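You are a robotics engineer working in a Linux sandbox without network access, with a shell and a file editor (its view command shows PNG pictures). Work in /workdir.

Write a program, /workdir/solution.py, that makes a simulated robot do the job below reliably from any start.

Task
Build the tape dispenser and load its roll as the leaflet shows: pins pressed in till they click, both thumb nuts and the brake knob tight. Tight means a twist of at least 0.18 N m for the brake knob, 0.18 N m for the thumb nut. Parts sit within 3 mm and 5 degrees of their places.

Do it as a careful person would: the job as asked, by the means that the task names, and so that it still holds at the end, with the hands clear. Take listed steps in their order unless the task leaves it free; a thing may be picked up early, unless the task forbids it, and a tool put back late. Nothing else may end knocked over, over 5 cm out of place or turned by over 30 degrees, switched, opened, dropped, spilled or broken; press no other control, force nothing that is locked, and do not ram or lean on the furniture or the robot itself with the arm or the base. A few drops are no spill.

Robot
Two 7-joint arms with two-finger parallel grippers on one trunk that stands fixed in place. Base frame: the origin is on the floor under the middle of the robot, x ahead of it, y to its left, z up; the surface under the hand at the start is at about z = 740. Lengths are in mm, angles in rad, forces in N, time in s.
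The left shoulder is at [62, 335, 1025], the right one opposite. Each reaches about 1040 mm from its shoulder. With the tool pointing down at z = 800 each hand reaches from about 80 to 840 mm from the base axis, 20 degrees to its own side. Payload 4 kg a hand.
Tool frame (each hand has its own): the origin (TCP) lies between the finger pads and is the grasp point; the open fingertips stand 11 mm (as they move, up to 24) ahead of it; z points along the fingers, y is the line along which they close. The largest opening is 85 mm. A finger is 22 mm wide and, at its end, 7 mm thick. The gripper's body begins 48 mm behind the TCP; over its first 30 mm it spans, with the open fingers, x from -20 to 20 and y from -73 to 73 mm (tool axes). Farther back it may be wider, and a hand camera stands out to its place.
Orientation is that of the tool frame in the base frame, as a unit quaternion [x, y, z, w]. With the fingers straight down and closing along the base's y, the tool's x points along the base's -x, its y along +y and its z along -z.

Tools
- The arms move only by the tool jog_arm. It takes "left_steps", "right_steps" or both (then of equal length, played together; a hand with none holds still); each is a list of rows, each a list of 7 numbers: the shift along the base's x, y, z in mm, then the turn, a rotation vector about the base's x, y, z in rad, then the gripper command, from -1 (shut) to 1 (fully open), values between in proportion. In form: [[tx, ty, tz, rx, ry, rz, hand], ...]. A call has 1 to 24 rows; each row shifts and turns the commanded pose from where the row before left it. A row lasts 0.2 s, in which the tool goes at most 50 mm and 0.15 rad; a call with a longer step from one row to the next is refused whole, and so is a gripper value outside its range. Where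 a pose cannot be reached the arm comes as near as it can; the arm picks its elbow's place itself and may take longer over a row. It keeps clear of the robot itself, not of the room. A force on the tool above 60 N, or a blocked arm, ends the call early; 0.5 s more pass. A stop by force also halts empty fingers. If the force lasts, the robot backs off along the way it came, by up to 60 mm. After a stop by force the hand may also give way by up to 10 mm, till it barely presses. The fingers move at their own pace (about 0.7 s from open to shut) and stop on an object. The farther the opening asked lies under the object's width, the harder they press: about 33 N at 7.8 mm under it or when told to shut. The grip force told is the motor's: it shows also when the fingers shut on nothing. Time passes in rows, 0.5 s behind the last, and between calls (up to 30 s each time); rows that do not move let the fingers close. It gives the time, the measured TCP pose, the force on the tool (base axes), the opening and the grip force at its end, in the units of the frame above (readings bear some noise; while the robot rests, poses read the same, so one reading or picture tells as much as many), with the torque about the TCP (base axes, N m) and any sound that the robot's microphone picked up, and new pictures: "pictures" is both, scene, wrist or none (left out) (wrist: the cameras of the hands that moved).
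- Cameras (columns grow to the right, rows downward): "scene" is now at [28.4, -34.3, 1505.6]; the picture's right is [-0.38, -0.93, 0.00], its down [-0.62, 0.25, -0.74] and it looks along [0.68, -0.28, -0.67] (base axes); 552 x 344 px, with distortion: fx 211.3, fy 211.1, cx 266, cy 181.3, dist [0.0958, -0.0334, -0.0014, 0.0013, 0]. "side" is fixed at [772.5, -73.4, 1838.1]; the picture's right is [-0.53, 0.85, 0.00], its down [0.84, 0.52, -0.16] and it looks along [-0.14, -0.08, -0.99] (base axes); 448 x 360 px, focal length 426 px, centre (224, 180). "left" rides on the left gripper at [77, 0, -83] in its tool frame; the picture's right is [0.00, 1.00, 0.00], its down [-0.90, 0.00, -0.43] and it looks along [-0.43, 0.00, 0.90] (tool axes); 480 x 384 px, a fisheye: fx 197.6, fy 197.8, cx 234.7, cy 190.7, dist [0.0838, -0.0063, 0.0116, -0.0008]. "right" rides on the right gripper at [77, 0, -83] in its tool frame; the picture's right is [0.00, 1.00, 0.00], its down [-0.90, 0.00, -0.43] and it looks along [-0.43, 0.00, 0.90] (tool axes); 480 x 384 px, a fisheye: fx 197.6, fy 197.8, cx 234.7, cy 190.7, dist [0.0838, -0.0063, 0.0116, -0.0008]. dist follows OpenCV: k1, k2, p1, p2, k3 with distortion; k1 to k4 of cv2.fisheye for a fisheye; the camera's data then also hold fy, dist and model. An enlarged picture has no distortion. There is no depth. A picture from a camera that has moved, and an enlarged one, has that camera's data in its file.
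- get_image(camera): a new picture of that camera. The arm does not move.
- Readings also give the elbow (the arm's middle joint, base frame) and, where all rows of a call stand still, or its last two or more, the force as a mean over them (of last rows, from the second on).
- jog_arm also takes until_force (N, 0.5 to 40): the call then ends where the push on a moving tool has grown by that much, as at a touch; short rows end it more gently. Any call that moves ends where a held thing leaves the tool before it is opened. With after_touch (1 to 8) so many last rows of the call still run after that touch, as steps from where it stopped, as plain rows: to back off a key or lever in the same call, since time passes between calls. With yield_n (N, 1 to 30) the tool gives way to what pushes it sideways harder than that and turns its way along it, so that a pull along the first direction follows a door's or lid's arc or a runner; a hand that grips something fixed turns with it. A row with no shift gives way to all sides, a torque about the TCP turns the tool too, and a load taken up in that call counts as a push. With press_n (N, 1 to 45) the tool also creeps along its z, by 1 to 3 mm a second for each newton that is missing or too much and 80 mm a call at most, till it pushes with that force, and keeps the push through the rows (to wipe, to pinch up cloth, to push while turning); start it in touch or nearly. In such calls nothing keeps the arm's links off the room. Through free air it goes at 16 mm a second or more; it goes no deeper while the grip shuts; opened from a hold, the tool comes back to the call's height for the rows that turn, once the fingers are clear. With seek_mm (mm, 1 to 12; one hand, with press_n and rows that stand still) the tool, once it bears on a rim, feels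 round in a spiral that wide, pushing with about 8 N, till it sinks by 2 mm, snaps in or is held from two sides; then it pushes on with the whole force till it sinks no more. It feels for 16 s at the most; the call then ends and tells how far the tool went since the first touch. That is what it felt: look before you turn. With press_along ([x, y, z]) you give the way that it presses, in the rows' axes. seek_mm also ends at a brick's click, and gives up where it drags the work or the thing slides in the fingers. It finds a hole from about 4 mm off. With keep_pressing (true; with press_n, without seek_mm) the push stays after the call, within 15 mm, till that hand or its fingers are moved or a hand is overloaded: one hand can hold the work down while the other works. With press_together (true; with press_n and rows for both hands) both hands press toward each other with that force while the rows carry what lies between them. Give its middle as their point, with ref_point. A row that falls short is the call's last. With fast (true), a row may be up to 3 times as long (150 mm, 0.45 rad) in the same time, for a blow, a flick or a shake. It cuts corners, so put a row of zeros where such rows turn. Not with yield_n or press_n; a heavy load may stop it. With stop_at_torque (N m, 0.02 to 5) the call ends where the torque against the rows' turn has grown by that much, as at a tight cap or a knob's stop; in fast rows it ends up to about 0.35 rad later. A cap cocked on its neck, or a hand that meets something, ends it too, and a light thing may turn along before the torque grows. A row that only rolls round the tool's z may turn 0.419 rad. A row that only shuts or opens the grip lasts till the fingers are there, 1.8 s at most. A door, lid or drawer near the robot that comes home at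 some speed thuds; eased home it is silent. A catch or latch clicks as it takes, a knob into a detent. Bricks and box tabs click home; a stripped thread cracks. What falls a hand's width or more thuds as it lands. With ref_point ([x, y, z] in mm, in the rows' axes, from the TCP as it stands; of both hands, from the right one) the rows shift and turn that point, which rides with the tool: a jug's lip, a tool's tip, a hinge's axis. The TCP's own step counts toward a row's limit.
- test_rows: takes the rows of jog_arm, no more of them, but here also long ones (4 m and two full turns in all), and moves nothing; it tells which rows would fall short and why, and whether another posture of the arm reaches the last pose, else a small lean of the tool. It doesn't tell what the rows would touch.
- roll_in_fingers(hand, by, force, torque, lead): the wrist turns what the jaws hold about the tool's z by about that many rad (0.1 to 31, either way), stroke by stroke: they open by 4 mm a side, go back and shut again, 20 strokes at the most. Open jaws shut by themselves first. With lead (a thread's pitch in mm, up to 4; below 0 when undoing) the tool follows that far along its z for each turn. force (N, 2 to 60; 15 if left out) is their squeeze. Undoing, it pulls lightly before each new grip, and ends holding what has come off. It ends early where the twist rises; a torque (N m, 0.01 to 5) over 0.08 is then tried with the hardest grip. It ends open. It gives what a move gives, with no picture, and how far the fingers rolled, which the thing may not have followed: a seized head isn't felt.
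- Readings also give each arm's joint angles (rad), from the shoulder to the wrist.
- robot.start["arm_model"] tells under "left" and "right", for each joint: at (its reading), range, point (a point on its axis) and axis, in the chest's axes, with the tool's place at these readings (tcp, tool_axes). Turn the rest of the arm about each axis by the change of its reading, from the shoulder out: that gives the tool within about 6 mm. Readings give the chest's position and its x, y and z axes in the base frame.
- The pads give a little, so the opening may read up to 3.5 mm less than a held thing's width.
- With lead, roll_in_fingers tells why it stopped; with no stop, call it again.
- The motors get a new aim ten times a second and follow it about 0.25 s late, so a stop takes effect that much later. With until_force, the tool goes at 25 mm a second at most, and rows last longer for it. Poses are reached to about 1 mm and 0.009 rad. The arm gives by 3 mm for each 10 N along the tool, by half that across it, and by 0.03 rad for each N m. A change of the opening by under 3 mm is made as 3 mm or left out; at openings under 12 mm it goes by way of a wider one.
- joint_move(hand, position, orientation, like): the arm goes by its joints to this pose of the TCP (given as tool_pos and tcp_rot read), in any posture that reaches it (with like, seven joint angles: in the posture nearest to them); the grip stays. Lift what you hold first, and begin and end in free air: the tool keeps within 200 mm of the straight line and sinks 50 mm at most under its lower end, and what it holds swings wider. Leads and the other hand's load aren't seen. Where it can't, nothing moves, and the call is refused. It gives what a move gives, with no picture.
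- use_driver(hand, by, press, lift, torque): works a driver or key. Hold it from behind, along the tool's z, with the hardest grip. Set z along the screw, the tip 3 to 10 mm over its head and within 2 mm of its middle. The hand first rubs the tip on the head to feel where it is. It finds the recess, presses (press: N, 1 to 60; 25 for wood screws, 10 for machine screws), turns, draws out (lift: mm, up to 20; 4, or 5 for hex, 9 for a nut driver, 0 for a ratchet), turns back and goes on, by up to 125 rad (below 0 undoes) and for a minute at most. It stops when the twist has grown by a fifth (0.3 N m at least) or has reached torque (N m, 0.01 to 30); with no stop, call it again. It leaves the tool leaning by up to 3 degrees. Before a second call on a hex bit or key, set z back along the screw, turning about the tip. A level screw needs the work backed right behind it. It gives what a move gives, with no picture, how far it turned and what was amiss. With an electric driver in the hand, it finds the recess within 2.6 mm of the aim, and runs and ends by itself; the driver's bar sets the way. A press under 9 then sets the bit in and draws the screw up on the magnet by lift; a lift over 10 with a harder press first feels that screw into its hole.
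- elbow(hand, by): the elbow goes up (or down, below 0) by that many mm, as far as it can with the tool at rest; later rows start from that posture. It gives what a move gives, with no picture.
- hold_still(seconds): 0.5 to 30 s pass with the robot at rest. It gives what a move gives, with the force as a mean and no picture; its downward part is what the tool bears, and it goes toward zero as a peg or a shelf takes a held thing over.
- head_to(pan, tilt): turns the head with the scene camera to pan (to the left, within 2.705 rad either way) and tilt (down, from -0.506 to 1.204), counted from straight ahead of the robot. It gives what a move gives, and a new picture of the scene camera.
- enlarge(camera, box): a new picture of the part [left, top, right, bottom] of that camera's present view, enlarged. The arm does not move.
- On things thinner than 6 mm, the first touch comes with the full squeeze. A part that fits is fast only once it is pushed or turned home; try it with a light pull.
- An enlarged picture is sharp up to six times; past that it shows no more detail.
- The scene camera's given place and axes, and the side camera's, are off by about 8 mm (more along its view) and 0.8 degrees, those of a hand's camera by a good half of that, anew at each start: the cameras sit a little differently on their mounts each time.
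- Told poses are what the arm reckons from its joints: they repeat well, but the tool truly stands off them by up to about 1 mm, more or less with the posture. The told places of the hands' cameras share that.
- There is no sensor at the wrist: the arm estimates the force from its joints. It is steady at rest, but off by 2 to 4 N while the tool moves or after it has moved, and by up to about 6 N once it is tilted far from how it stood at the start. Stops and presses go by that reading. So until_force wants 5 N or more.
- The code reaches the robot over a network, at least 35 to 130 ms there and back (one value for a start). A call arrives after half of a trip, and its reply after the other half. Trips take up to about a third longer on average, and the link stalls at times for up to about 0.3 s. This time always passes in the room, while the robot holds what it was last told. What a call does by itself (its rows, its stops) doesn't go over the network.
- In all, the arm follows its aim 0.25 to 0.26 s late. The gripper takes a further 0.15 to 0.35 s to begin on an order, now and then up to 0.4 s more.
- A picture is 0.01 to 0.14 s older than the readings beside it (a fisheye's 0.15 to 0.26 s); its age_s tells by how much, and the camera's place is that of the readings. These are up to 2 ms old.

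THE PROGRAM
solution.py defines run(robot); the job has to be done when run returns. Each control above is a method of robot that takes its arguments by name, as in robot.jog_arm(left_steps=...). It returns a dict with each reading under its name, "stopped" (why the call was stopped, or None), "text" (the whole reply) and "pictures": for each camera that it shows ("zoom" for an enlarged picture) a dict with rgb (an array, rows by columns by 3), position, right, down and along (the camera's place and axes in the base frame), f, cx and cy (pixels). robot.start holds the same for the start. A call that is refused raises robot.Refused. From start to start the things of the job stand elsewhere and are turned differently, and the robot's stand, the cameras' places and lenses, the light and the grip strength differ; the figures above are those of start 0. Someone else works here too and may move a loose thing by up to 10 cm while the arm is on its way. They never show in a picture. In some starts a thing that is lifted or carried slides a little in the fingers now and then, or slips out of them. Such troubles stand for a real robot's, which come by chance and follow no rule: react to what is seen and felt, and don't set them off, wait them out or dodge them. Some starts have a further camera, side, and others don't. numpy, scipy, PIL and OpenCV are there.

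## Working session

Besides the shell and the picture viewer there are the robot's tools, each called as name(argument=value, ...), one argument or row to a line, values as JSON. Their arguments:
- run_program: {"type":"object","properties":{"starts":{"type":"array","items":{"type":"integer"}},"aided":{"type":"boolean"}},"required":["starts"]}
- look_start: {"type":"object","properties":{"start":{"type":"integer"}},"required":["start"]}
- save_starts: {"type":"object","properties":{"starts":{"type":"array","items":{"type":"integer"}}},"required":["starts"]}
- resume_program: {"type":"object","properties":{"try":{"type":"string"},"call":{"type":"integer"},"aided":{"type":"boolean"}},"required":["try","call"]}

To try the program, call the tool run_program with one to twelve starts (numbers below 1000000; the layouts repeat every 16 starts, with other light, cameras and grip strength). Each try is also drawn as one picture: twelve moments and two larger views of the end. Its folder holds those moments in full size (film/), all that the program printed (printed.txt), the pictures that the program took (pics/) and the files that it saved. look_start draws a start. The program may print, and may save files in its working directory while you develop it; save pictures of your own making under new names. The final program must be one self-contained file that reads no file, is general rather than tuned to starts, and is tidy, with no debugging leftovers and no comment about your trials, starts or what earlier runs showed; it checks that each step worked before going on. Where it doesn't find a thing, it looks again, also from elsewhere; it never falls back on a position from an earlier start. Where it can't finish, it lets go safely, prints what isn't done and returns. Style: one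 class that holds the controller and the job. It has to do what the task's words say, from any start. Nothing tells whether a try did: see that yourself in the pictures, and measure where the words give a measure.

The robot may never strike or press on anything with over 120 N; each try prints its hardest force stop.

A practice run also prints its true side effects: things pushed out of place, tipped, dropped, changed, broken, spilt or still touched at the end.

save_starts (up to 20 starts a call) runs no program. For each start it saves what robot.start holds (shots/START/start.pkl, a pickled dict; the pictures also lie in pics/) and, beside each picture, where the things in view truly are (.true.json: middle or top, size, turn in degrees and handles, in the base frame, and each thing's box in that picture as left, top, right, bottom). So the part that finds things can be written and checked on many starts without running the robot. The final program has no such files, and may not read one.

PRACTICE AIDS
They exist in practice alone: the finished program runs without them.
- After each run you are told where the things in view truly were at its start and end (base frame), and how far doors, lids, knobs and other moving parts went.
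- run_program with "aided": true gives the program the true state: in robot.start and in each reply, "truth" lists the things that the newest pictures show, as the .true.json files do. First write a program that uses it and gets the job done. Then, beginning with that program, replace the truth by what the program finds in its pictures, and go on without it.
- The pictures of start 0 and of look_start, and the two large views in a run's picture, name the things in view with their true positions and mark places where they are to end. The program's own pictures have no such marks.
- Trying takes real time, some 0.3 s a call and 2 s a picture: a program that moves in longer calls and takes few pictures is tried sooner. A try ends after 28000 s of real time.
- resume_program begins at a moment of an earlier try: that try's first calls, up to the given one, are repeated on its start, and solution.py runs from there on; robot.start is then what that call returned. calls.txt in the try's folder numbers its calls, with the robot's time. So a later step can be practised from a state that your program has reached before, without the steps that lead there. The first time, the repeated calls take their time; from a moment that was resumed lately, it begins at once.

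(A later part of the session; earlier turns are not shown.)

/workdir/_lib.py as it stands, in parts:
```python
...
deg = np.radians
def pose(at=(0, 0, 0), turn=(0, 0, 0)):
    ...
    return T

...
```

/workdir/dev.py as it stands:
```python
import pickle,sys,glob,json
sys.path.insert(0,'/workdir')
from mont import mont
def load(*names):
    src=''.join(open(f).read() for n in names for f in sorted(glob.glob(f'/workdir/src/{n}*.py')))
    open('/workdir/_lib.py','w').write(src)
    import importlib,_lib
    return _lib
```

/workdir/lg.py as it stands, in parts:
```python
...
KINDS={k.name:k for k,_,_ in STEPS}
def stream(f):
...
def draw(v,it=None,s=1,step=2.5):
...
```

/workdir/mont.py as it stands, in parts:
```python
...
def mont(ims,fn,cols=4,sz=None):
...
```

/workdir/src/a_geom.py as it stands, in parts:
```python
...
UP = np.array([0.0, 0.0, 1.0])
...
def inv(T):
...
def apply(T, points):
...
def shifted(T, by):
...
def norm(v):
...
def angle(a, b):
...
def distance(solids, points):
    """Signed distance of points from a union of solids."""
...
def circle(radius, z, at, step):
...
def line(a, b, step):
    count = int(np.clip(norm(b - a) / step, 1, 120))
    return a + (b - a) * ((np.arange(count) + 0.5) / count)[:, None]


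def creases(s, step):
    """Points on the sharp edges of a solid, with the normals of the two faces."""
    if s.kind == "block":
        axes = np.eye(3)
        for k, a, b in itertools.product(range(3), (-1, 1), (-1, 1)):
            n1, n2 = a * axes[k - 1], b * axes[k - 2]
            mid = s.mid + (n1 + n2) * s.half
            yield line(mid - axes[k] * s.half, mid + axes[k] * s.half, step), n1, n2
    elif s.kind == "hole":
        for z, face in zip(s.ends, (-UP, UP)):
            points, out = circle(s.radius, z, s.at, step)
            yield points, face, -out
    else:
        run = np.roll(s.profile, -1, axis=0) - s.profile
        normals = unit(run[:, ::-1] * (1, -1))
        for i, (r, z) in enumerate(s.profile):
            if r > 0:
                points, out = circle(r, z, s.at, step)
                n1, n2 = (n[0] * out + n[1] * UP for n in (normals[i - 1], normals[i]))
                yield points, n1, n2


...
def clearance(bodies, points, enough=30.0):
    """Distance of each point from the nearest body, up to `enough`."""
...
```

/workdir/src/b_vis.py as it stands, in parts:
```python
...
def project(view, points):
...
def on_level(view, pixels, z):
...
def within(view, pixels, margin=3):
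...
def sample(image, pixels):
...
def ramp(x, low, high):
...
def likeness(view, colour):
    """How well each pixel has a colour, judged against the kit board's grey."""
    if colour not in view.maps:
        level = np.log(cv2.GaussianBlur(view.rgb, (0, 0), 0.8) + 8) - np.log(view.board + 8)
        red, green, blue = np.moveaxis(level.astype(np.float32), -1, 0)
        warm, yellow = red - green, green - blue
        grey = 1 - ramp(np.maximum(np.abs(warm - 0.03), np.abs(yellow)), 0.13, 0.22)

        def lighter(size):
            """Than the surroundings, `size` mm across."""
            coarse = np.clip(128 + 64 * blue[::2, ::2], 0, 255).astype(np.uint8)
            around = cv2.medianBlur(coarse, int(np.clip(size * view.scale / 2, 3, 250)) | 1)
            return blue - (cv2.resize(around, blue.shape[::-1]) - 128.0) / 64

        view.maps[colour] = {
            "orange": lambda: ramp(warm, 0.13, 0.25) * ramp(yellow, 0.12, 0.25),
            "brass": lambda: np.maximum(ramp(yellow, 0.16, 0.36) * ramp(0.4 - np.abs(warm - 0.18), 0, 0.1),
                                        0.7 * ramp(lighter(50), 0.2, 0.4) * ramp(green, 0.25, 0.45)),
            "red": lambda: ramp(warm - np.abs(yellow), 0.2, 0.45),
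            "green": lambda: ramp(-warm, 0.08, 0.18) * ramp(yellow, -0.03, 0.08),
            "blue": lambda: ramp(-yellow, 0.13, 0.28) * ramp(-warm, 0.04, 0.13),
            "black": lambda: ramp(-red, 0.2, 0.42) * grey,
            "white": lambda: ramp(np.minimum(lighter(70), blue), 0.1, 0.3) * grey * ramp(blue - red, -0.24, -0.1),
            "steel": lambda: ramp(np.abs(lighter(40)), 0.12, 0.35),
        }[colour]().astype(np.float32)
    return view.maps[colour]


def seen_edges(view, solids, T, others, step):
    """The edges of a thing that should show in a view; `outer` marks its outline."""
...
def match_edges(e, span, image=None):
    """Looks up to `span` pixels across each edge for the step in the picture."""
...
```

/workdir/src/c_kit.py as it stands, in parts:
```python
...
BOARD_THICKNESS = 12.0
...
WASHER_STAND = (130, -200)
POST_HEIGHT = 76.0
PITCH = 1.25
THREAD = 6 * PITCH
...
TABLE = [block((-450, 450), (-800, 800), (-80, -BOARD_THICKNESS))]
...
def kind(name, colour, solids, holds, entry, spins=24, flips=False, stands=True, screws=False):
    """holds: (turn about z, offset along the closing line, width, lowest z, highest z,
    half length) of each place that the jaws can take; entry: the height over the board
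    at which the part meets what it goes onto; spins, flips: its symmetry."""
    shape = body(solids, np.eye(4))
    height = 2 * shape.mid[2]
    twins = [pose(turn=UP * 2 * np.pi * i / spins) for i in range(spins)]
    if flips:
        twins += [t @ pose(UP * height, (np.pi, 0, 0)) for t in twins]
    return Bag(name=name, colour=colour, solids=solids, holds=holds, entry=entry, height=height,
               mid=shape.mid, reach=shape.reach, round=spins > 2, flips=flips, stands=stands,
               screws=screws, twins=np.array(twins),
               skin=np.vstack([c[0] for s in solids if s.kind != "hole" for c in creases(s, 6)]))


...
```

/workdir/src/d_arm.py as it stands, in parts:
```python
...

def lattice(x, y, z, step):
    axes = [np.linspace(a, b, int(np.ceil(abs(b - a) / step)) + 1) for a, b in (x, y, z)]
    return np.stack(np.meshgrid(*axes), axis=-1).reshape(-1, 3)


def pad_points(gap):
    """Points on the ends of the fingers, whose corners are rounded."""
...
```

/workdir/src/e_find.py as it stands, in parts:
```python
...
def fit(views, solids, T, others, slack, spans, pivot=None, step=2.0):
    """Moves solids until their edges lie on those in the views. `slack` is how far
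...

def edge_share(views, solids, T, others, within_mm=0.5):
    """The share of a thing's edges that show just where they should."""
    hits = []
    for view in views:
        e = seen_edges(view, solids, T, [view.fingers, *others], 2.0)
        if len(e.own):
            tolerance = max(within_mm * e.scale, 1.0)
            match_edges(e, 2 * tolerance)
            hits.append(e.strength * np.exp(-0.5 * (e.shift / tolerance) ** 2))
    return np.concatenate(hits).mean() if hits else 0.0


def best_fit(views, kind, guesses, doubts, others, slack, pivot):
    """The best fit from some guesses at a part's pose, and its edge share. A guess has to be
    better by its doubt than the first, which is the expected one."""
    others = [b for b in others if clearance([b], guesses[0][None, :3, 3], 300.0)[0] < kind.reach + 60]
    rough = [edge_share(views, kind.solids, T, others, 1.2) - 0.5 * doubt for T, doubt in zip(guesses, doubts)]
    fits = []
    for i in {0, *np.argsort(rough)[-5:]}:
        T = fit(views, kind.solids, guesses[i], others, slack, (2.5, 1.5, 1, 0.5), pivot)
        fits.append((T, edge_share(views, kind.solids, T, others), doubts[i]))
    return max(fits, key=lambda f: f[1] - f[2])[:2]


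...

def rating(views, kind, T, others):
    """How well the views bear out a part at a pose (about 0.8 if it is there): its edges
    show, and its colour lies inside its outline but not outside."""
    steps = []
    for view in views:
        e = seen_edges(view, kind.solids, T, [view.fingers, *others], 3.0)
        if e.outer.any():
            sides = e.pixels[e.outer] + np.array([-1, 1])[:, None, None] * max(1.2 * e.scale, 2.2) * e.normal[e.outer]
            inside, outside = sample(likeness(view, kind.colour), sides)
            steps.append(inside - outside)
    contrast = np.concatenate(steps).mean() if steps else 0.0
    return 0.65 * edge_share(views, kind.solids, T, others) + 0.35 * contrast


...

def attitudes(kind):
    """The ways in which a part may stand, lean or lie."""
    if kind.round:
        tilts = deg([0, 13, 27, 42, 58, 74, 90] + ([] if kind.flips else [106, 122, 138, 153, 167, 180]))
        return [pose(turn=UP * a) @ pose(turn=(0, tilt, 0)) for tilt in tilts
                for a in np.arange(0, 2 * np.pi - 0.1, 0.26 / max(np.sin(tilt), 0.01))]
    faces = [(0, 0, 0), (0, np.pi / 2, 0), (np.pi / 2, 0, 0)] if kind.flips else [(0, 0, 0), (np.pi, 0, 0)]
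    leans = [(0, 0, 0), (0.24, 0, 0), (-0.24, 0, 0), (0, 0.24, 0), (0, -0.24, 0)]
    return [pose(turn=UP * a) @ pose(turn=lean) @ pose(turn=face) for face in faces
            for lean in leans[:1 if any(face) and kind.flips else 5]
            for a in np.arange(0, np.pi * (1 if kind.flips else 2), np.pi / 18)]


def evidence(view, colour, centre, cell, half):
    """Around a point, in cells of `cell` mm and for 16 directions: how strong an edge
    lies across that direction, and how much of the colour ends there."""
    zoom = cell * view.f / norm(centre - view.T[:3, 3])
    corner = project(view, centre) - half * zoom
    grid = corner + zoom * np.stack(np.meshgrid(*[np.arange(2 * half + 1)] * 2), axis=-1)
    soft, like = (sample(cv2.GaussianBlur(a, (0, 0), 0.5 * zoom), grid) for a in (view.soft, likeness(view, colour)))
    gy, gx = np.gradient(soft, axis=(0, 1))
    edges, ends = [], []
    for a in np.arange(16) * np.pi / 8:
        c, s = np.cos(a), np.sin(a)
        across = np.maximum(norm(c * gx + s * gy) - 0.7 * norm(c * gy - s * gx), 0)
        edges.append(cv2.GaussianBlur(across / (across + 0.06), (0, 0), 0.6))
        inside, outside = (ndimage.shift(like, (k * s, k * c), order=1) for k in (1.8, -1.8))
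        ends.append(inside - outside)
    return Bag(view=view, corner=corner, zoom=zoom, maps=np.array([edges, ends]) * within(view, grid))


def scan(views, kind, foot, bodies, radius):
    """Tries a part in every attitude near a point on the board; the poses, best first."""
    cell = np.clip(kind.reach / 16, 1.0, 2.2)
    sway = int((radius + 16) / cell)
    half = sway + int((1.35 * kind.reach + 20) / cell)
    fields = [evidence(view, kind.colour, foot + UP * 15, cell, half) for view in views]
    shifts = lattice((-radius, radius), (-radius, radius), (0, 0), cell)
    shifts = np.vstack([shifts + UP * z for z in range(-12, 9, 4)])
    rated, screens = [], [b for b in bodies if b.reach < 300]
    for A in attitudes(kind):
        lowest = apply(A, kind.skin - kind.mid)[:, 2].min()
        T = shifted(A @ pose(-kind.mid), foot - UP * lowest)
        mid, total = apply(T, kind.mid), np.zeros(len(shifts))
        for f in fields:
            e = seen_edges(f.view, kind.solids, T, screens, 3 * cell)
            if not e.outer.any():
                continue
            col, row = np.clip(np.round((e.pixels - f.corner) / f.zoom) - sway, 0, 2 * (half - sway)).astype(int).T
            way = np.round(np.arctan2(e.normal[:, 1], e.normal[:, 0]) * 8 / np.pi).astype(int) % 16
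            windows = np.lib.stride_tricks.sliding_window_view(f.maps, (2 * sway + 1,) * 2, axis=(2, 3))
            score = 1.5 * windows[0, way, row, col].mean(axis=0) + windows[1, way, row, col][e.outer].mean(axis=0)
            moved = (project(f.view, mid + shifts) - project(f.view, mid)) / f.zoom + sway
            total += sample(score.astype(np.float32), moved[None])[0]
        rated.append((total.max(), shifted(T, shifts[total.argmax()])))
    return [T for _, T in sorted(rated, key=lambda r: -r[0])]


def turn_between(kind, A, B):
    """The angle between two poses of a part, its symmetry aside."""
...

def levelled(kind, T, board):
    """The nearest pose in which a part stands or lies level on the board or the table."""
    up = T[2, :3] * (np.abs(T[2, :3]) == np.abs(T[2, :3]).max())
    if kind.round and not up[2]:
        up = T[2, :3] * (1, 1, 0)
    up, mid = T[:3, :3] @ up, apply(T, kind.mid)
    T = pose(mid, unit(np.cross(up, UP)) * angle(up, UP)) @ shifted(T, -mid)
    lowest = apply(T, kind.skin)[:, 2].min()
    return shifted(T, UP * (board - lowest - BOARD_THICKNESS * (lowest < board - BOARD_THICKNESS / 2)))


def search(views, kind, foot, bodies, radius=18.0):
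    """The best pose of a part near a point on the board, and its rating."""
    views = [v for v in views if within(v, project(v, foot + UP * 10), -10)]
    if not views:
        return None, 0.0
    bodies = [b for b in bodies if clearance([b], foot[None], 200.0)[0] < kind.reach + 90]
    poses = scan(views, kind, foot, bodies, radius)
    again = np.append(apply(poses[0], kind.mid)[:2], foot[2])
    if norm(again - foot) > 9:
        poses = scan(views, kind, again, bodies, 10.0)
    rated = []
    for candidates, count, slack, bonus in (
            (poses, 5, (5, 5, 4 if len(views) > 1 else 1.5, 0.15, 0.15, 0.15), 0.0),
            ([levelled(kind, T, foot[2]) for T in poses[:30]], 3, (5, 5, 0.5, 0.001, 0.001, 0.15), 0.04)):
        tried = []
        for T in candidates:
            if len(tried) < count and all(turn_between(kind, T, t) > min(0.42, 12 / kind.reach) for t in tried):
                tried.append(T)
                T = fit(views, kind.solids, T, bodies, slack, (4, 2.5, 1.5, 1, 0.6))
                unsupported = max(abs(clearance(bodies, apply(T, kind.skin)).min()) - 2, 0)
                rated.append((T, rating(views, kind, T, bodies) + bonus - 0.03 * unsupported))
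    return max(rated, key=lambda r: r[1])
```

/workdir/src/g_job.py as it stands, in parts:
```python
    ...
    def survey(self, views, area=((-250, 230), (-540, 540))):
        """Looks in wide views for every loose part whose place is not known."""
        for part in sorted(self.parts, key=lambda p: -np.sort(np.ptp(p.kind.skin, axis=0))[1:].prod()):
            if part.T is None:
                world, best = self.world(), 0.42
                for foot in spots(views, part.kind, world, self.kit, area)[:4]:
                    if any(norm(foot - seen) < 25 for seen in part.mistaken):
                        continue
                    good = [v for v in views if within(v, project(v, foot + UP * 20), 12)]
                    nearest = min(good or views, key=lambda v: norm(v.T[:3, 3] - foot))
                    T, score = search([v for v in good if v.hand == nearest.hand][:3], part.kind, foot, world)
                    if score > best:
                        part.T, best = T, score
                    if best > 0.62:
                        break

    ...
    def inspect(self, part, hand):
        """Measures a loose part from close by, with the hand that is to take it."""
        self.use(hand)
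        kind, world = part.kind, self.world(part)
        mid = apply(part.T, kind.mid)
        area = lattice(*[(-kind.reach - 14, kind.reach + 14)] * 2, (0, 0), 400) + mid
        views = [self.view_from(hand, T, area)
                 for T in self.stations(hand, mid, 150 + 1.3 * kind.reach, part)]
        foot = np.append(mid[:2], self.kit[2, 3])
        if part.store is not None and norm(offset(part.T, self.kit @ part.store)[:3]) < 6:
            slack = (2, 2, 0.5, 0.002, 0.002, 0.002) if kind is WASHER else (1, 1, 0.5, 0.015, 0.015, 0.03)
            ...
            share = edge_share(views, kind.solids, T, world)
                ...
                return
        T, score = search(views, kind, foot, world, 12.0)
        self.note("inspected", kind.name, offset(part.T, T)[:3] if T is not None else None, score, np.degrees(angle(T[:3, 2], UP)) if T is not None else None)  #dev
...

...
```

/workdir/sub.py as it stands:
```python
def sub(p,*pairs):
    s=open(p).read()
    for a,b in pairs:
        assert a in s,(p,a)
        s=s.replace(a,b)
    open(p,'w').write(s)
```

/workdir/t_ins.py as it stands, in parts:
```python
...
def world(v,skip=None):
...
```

View /workdir/pics/a.png

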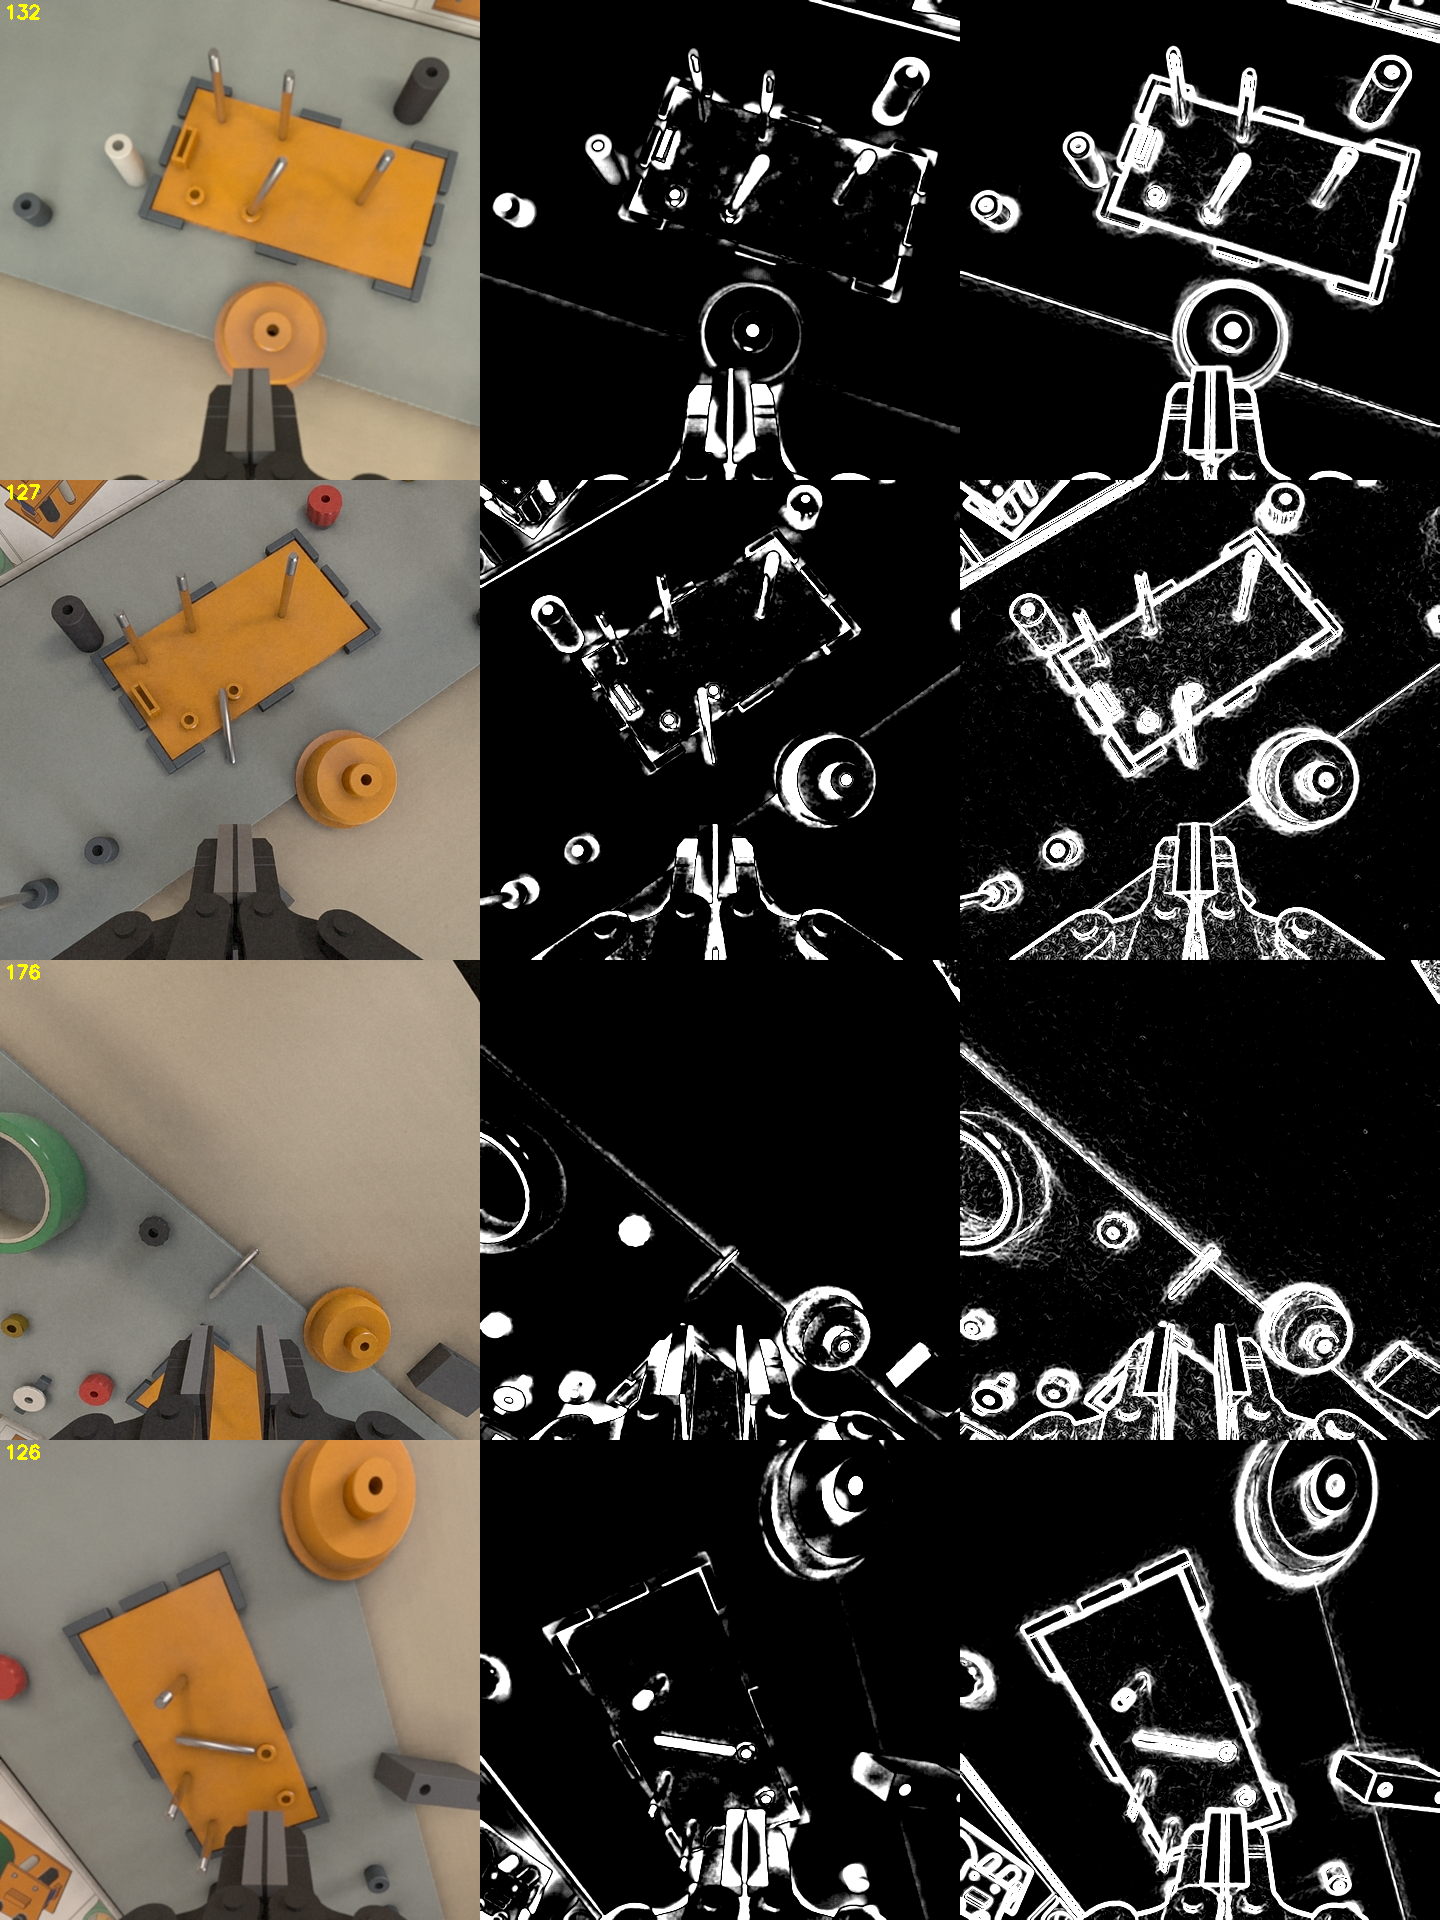

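```bash
cd /workdir && cp -r src src_014 && python - <<'E'
from sub import sub
sub('src/a_geom.py',('count = int(np.clip(norm(b - a) / step, 1, 120))','count = max(int(norm(b - a) / step), 1)'))
sub('src/b_vis.py',('ramp(np.abs(lighter(40)), 0.12, 0.35)','ramp(np.abs(lighter(40)), 0.06, 0.22)'))
sub('src/c_kit.py',
('POST_HEIGHT = 76.0\n','FLOORS = (-BOARD_THICKNESS, 0, 6, 63)  # the table, the board, the side plate and the fitted cheek plate\nPOST_HEIGHT = 76.0\n'),
('''    return Bag(name=name, colour=colour, solids=solids, holds=holds, entry=entry, height=height,
               mid=shape.mid, reach=shape.reach, round=spins > 2, flips=flips, stands=stands,
               screws=screws, twins=np.array(twins),
               skin=np.vstack([c[0] for s in solids if s.kind != "hole" for c in creases(s, 6)]))
''','''    skin = np.vstack([c[0] for s in solids if s.kind != "hole" for c in creases(s, 6)])
    grid = lattice(*zip(skin.min(axis=0) + 1, skin.max(axis=0) - 1), max(shape.reach / 10, 3))
    return Bag(name=name, colour=colour, solids=solids, holds=holds, entry=entry, height=height,
               mid=shape.mid, reach=shape.reach, round=spins > 2, flips=flips, stands=stands,
               screws=screws, twins=np.array(twins), skin=skin,
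               bulk=np.vstack([skin, grid[distance(solids, grid) < 0]]))
'''))
lat='''def lattice(x, y, z, step):
    axes = [np.linspace(a, b, int(np.ceil(abs(b - a) / step)) + 1) for a, b in (x, y, z)]
    return np.stack(np.meshgrid(*axes), axis=-1).reshape(-1, 3)


'''
sub('src/d_arm.py',(lat,''))
sub('src/a_geom.py',('def creases(s, step):',lat+'def creases(s, step):'))
s=open('src/e_find.py').read()
a=s.index('def edge_share('); b=s.index('def best_fit(')
s=s[:a]+'''def edge_hits(views, solids, T, others, within_mm=0.5, step=2.0):
    """A thing's edges in each view, with how well each point of them shows just where it should."""
    edges = [seen_edges(view, solids, T, [view.fingers, *others], step) for view in views]
    edges = [e for e in edges if len(e.own)]
    for e in edges:
        tolerance = max(within_mm * e.scale, 1.0)
        match_edges(e, 2 * tolerance)
        e.hits = e.strength * np.exp(-0.5 * (e.shift / tolerance) ** 2)
    return edges


def edge_share(views, solids, T, others, within_mm=0.5):
    """The share of a thing's edges that show just where they should."""
    edges = edge_hits(views, solids, T, others, within_mm)
    return np.concatenate([e.hits for e in edges]).mean() if edges else 0.0


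'''+s[b:]
a=s.index('def rating('); b=s.index('def attitudes(')
s=s[:a]+'''def grown(mask, by):
    return cv2.dilate(mask, cv2.getStructuringElement(cv2.MORPH_ELLIPSE, (2 * int(by + 0.5) + 1,) * 2))


def unfamiliar(view, bodies):
    """1 in a view, but 0 along the edges of known bodies."""
    mask = np.zeros(view.rgb.shape[:2], np.uint8)
    for b in (view.fingers, *bodies):
        key = (id(b.solids), b.T.tobytes())
        if key not in view.maps:
            view.maps[key] = seen_edges(view, b.solids, b.T, [], 2.0).pixels if b.solids is not TABLE else np.zeros((0, 2))
        col, row = np.round(view.maps[key]).astype(int).T
        mask[row, col] = 1
    return 1 - grown(mask, max(1.7 * view.scale, 2)).astype(np.float32)


def covered(view, bodies, flat_too=True):
    """1 where bodies lie in a view; without `flat_too`, broad plates count as ground."""
    mask = np.zeros(view.rgb.shape[:2], np.uint8)
    for b in bodies:
        for s in b.solids:
            if s.kind != "hole" and (flat_too or s.half[2] > 3 or s.half[0] < 50):
                pixels = project(view, apply(b.T, np.vstack([c[0] for c in creases(s, 4)])))
                cv2.fillConvexPoly(mask, cv2.convexHull(np.clip(pixels, -5000, 5000).astype(np.int32)), 1)
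    return grown(mask, 2)


def rating(views, kind, T, others):
    """How well the views bear out a part at a pose (about 0.8 if it is there): its edges
    show, but not as those of other things, and its colour lies inside its outline but not outside."""
    hits, new, steps = [], [], []
    for e in edge_hits(views, kind.solids, T, others):
        sides = e.pixels + np.array([-1, 1])[:, None, None] * max(1.2 * e.scale, 2.2) * e.normal
        inside, outside = sample(likeness(e.view, kind.colour), sides)
        new.append(sample(unfamiliar(e.view, others), e.pixels[None])[0])
        hits.append(e.hits * new[-1])
        steps.append(np.column_stack([(inside - outside) * new[-1], 0.35 + 0.65 * new[-1]])[e.outer])
    if not hits:
        return 0.0
    step, weight = np.vstack(steps).sum(axis=0)
    return 0.65 * np.concatenate(hits).sum() / (0.35 + 0.65 * np.concatenate(new)).sum() + 0.35 * step / (weight + 1)


def on_floor(points, bodies, board):
    """Points dropped onto the table, the board or a plate, whichever is under them."""
    feet = points * (1, 1, 0) + UP * (board + FLOORS[0])
    for level in FLOORS[1:]:
        feet[clearance(bodies, points * (1, 1, 0) + UP * (board + level - 1), 1.0) < 0, 2] = board + level
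    return feet


def spots(views, kind, bodies, kit, area):
    """Places in an area of the kit's frame where a part's colour gathers, best first."""
    (x0, x1), (y0, y1) = np.clip(area[0], -250, 230), np.clip(area[1], -540, 540)
    xy = np.stack(np.meshgrid(np.arange(x0, x1, 2.0), np.arange(y0, y1, 2.0), [0.0]), axis=-1)[:, :, 0]
    feet = on_floor(apply(kit, xy), bodies, kit[2, 3])
    small = [b for b in bodies if b.reach < 300]
    maps = [likeness(v, kind.colour) * unfamiliar(v, bodies) * (1 - covered(v, small, kind.colour == "orange"))
            for v in views]
    free = [1 - grown(covered(v, [v.fingers]), 0.03 * v.f).astype(np.float32) for v in views]
    size = np.clip(1.2 * np.abs(kind.skin[:, :2]).max(), 0.4 * kind.reach, kind.reach) / 2
    beyond, best = circle(0.7 * kind.reach + 3, 0, (0, 0), 1e3)[0][:, :2], 0
    for level in (4, 12, 24, kind.height):
        total, count = 0, 0
        for view, image, shown in zip(views, maps, free):
            pixels = project(view, feet + UP * level)
            seen = within(view, pixels) * sample(shown, pixels)
            here = cv2.GaussianBlur(sample(image, pixels) * seen, (0, 0), 0.6 * size)
            around = [ndimage.shift(here, d, order=0, mode="nearest") for d in beyond]
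            blob = here - np.max([a + b for a, b in zip(around[:6], around[6:])], axis=0) / 2
            total, count = total + seen * np.sqrt(np.maximum(blob, 0)), count + seen
        best = np.maximum(best, total / (count + 0.5))
    peaks = (best >= ndimage.maximum_filter(best, int(2 * size) + 5)) & (best > 0.15)
    return feet[peaks][np.argsort(-best[peaks])]


'''+s[b:]
open('src/e_find.py','w').write(s)
sub('src/e_find.py',
('def evidence(view, colour, centre, cell, half):','def evidence(view, colour, bodies, centre, cell, half):'),
('''    return Bag(view=view, corner=corner, zoom=zoom, maps=np.array([edges, ends]) * within(view, grid))''',
'''    weight = within(view, grid) * (0.25 + 0.75 * sample(unfamiliar(view, bodies), grid))
    return Bag(view=view, corner=corner, zoom=zoom, maps=np.array([edges, ends]) * weight)'''),
('evidence(view, kind.colour, foot + UP * 15, cell, half)','evidence(view, kind.colour, bodies, foot + UP * 15, cell, half)'),
('for z in range(-12, 9, 4)])','for z in range(-12, 13, 4)])'),
('''def levelled(kind, T, board):
    """The nearest pose in which a part stands or lies level on the board or the table."""''',
'''def levelled(kind, T, bodies, board):
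    """The nearest pose in which a part stands or lies level on what is under it."""'''),
('''    lowest = apply(T, kind.skin)[:, 2].min()
    return shifted(T, UP * (board - lowest - BOARD_THICKNESS * (lowest < board - BOARD_THICKNESS / 2)))''',
'''    return shifted(T, UP * (on_floor(mid[None], bodies, board)[0, 2] - apply(T, kind.skin)[:, 2].min()))'''),
)
s=open('src/e_find.py').read()
a=s.index('def search(')
s=s[:a]+'''def search(views, kind, foot, bodies, board, radius=18.0, expected=()):
    """The best pose of a part near a point on the floor, and its rating."""
    views = [v for v in views if within(v, project(v, foot + UP * 10), -10)]
    if not views:
        return None, 0.0
    bodies = [b for b in bodies if clearance([b], foot[None], 200.0)[0] < kind.reach + 90]
    poses = scan(views, kind, foot, bodies, radius)
    again = np.append(apply(poses[0], kind.mid)[:2], foot[2])
    if norm(again - foot) > 9:
        poses = scan(views, kind, again, bodies, 10.0)
    level = [T for T in poses if np.abs(T[2, :3]).max() > 0.999 or kind.round and abs(T[2, 2]) < 0.01]
    free, flat = (5, 5, 4 if len(views) > 1 else 1.5, 0.15, 0.15, 0.15), (5, 5, 0.5, 0.001, 0.001, 0.15)
    rated = []
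    for candidates, count, slack in ((expected, 1, free), (poses, 5, free), (expected, 1, flat), (level, 3, flat)):
        tried = []
        for T in candidates:
            if len(tried) < count and all(turn_between(kind, T, t) > min(0.42, 12 / kind.reach) for t in tried):
                tried.append(T)
                T = levelled(kind, T, bodies, board) if slack is flat else T
                T = fit(views, kind.solids, T, bodies, slack, (4, 2.5, 1.5, 1, 0.6))
                gap = clearance(bodies, apply(T, kind.bulk)).min()
                doubt = 0.03 * max(gap - 2, 0) + 0.05 * max(-gap - 2, 0) - 0.04 * (slack is flat)
                rated.append((T, rating(views, kind, T, bodies) - doubt))
    return max(rated, key=lambda r: r[1])

'''
open('src/e_find.py','w').write(s)
sub('src/g_job.py',
('part.kind, foot, world)\n','part.kind, foot, world, self.kit[2, 3])\n'),
('foot = np.append(mid[:2], self.kit[2, 3])\n        if part.store','foot = on_floor(mid[None], world, self.kit[2, 3])[0]\n        if part.store'),
('search(views, kind, foot, world, 12.0)','search(views, kind, foot, world, self.kit[2, 3], 12.0, [part.T])'))
E
cat > t_pin.py <<'E'
from t_ins import *
out=[]
for s,ns,i in ((0,(129,136),0),(1,(124,130),0),(1,(173,180),0),(6,(123,130),0),(13,(160,166),1),(7,(304,312),7)):
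    V=[v for v in views(f'runs/014_start{s}') if ns[0]<=v.n<=ns[1]]
    r=V[0].r; print(s,[v.n for v in V],[j for j,(n,T) in enumerate(r['parts']) if T is None]); i=[j for j,(n,T) in enumerate(r['parts']) if T is None][0]
    k=KINDS[r['parts'][i][0]]; W=world(V[0],i); kit=r['kit']
    c=apply(inv(kit),on_level(V[0],V[0].size/2,kit[2,3])); t=time.time()
    F=spots(V,k,W,kit,((c[0]-160,c[0]+160),(c[1]-160,c[1]+160))); res=[]
    for f in F[:4]:
        T,sc=search(V,k,f,W,kit[2,3]); res.append((sc,T)); print('  ',f,apply(T,k.mid),round(sc,2),np.degrees(angle(T[:3,2],UP)).round())
    print('  t',time.time()-t); T=max(res,key=lambda r:r[0])[1]
    small=[b for b in W if b.reach<300]; v=V[0]
    m=likeness(v,k.colour)*unfamiliar(v,W)*(1-covered(v,small,False))*(1-grown(covered(v,[v.fingers]),.03*v.f))
    out+=[draw(v,[(k.solids,T)]),np.dstack([m*255]*3).astype(np.uint8)]
mont(out,'pics/a.png',4)
E
OMP_NUM_THREADS=1 python t_pin.py
```

```text
0 [132, 135] [0]
   [ 620.39 -126.69  756.76] [ 619.25 -128.84  791.88] 0.5 14.0
   [ 698.19 -192.93  756.76] [ 700.97 -183.2   760.61] 0.12 90.0
   [ 670.14 -208.85  756.76] [ 651.99 -186.86  760.66] 0.19 90.0
   [ 652.18 -196.79  813.76] [ 674.37 -209.77  790.05] 0.1 0.0
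  t 10.248164653778076
1 [127, 130] [0]
   [550.31   3.39 757.93] [542.61   9.29 755.64] 0.47 90.0
   [526.42  21.53 751.93] [508.4   27.61 784.85] 0.49 0.0
   [668.57  44.67 751.93] [688.07  65.72 774.21] 0.19 10.0
   [649.77 -85.22 757.93] [634.46 -84.56 761.92] 0.1 90.0
  t 9.586582660675049
1 [176, 179] [0]
   [ 471.15 -175.17  751.93] [ 472.43 -179.12  756.37] 0.48 90.0
   [ 478.71 -247.22  757.93] [ 467.38 -262.53  755.85] 0.11 90.0
   [ 545.57 -107.62  757.93] [ 542.4  -130.01  796.42] 0.2 16.0
   [ 575.29 -153.8   757.93] [ 569.65 -156.56  784.88] 0.32 0.0
  t 5.142984390258789
6 [126, 129] [0]
   [601.61  62.52 755.75] [600.51  64.43 760.12] 0.59 90.0
   [717.16 -49.95 755.75] [723.05 -43.02 792.64] 0.32 24.0
   [646.   158.34 755.75] [638.19 146.95 785.  ] 0.31 25.0
   [651.82 114.32 755.75] [637.37  99.19 785.97] 0.41 15.0
  t 8.668450593948364
13 [163, 166] [1]
   [584.7   21.17 756.72] [600.95  12.84 761.36] 0.61 90.0
   [604.67   9.11 756.72] [600.58  12.81 763.03] 0.56 90.0
   [565.   129.22 750.72] [571.87 120.57 783.83] 0.28 0.0
   [717.07 152.8  750.72] [692.4  172.95 771.88] 0.3 9.0
  t 7.05171537399292
7 [307, 310] [7]
   [664.98  21.76 751.46] [656.92  40.75 774.12] 0.36 105.0
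  t 9.349361181259155
```

View /workdir/pics/a.png

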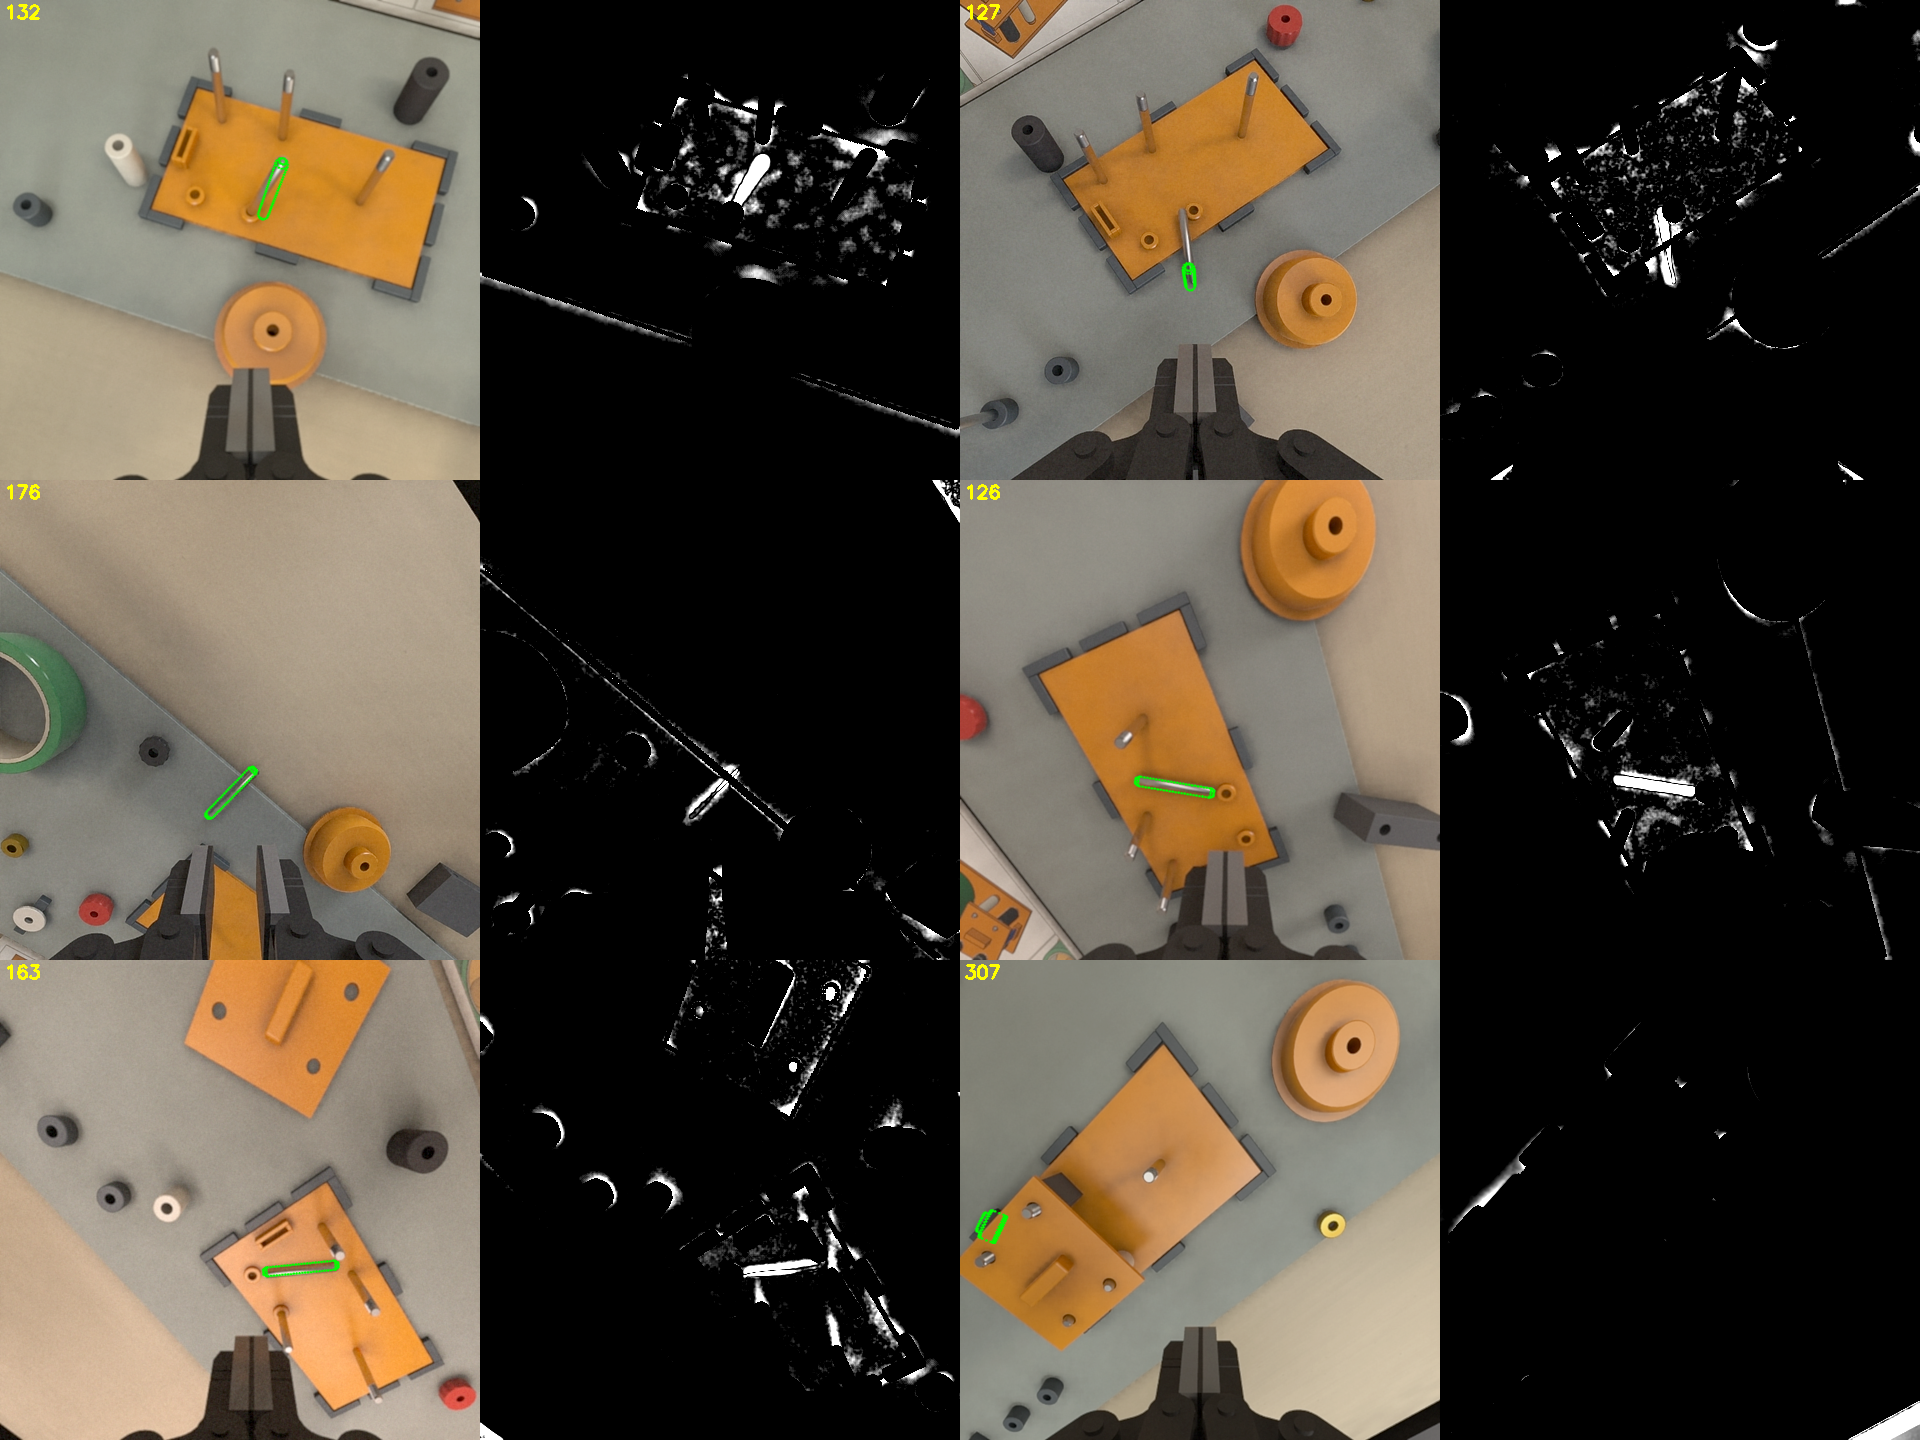

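```bash
cd /workdir && python - <<'E'
from sub import sub
sub('src/e_find.py',
('''    if kind.round:
        tilts = deg([0, 13, 27, 42, 58, 74, 90] + ([] if kind.flips else [106, 122, 138, 153, 167, 180]))
        return [pose(turn=UP * a) @ pose(turn=(0, tilt, 0)) for tilt in tilts
                for a in np.arange(0, 2 * np.pi - 0.1, 0.26 / max(np.sin(tilt), 0.01))]
''','''    if kind.round:
        tilts, step = ([0, 13, 27, 42, 58, 74, 90], 0.26) if kind.stands else ([35, 46, 57, 67, 75, 83, 90], 0.11)
        tilts += [] if kind.flips else [180 - tilt for tilt in tilts[:-1]]
        return [pose(turn=UP * a) @ pose(turn=(0, tilt, 0)) for tilt in deg(tilts)
                for a in np.arange(0, 2 * np.pi - 0.1, step / max(np.sin(tilt), 0.01))]
'''),
('''    leans = [(0, 0, 0), (0.24, 0, 0), (-0.24, 0, 0), (0, 0.24, 0), (0, -0.24, 0)]
    return [pose(turn=UP * a) @ pose(turn=lean) @ pose(turn=face) for face in faces
            for lean in leans[:1 if any(face) and kind.flips else 5]
''','''    faces = faces if kind.stands else faces[1:]
    leans = [(0, 0, 0), (0.24, 0, 0), (-0.24, 0, 0), (0, 0.24, 0), (0, -0.24, 0)]
    return [pose(turn=UP * a) @ pose(turn=lean) @ pose(turn=face) for face in faces for lean in leans
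'''))
E
OMP_NUM_THREADS=1 python t_pin.py 2>&1 | head -32
python - <<'E'
import sys; sys.path.insert(0,'/workdir')
from lg import *
L=list(stream('/workdir/runs/014_start7/log.pkl'))
print(L[0][2]['truth'][:3] if isinstance(L[0][2]['truth'],list) else L[0][2]['truth'])
for i in range(292,304): n,k,r=L[i]; print(i,n,r.get('time'),len(k.get('left_steps',[])),r.get('left_tool_pos'),r.get('left_finger_gap'))
E
```

```text
0 [132, 135] [0]
   [ 620.39 -126.69  756.76] [ 618.32 -144.01  773.36] 0.36 65.0
   [ 698.19 -192.93  756.76] [ 700.9  -193.3   760.22] 0.17 90.0
   [ 670.14 -208.85  756.76] [ 683.03 -207.21  760.53] 0.1 90.0
   [ 652.18 -196.79  813.76] [ 673.74 -203.38  760.66] 0.1 90.0
  t 21.776130437850952
1 [127, 130] [0]
   [550.31   3.39 757.93] [538.94  11.32 755.78] 0.5 90.0
   [526.42  21.53 751.93] [527.74  16.9  755.75] 0.4 90.0
   [668.57  44.67 751.93] [667.92  50.45 755.67] 0.14 90.0
   [649.77 -85.22 757.93] [ 650.65 -101.52  761.7 ] 0.13 90.0
  t 25.39616632461548
1 [176, 179] [0]
   [ 471.15 -175.17  751.93] [ 472.69 -177.35  756.09] 0.44 90.0
   [ 478.71 -247.22  757.93] [ 483.32 -247.16  785.47] 0.2 44.0
   [ 545.57 -107.62  757.93] [ 539.61 -132.3   775.17] 0.17 42.0
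   [ 575.29 -153.8   757.93] [ 590.08 -144.91  777.56] 0.28 59.0
  t 15.44038200378418
6 [126, 129] [0]
   [601.61  62.52 755.75] [600.5   64.44 760.12] 0.59 90.0
   [717.16 -49.95 755.75] [726.71 -26.8  786.61] 0.28 36.0
   [646.   158.34 755.75] [639.77 150.11 781.02] 0.31 33.0
   [651.82 114.32 755.75] [650.94 115.59 759.49] 0.25 90.0
  t 16.968806982040405
13 [163, 166] [1]
   [584.7   21.17 756.72] [600.94  12.84 761.36] 0.61 90.0
   [604.67   9.11 756.72] [600.94  12.85 761.35] 0.61 90.0
   [565.   129.22 750.72] [566.59 123.4  782.21] 0.28 31.0
   [717.07 152.8  750.72] [715.35 138.88 754.66] 0.14 90.0
  t 16.66965675354004
7 [307, 310] [7]
   [664.98  21.76 751.46] [656.92  40.75 774.12] 0.36 105.0
[{'name': 'brake washer', 'centre': [730.0, -245.0, 762.0], 'size': [34.0, 34.0, 4.0], 'yaw': -90.0, 'tilt': 0, 'foot_top_z': [760.0, 764.0]}, {'name': 'roll hub', 'centre': [571.0, -243.0, 774.0], 'size': [88.0, 88.0, 44.0], 'yaw': 109.0, 'tilt': 0, 'foot_top_z': [752.0, 796.0]}, {'name': 'new tape roll', 'centre': [501.0, -383.0, 776.0], 'size': [100.0, 100.0, 48.0], 'yaw': 81.0, 'tilt': 0, 'foot_top_z': [752.0, 800.0]}]
292 jog_arm 492.2 1 [432.7, -261.6, 829.5] 20.0
293 enlarge None 0 None None
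294 jog_arm 501.7 19 [401.3, -277.3, 793.8] 44.8
295 jog_arm 502.4 1 [401.3, -277.3, 794.0] 44.8
296 enlarge None 0 None None
297 jog_arm 503.9 4 [407.1, -277.4, 785.1] 44.8
298 jog_arm 505.1 3 [409.8, -276.4, 780.3] 44.8
299 jog_arm 506.6 5 [419.3, -273.7, 769.0] 44.8
300 jog_arm 507.6 2 [421.2, -273.7, 766.9] 44.8
301 jog_arm 509.4 1 [421.2, -273.8, 767.2] 24.5
302 jog_arm 510.8 4 [421.1, -272.7, 801.1] 24.5
303 jog_arm 515.2 24 [503.8, -59.1, 892.5] 0.0
```

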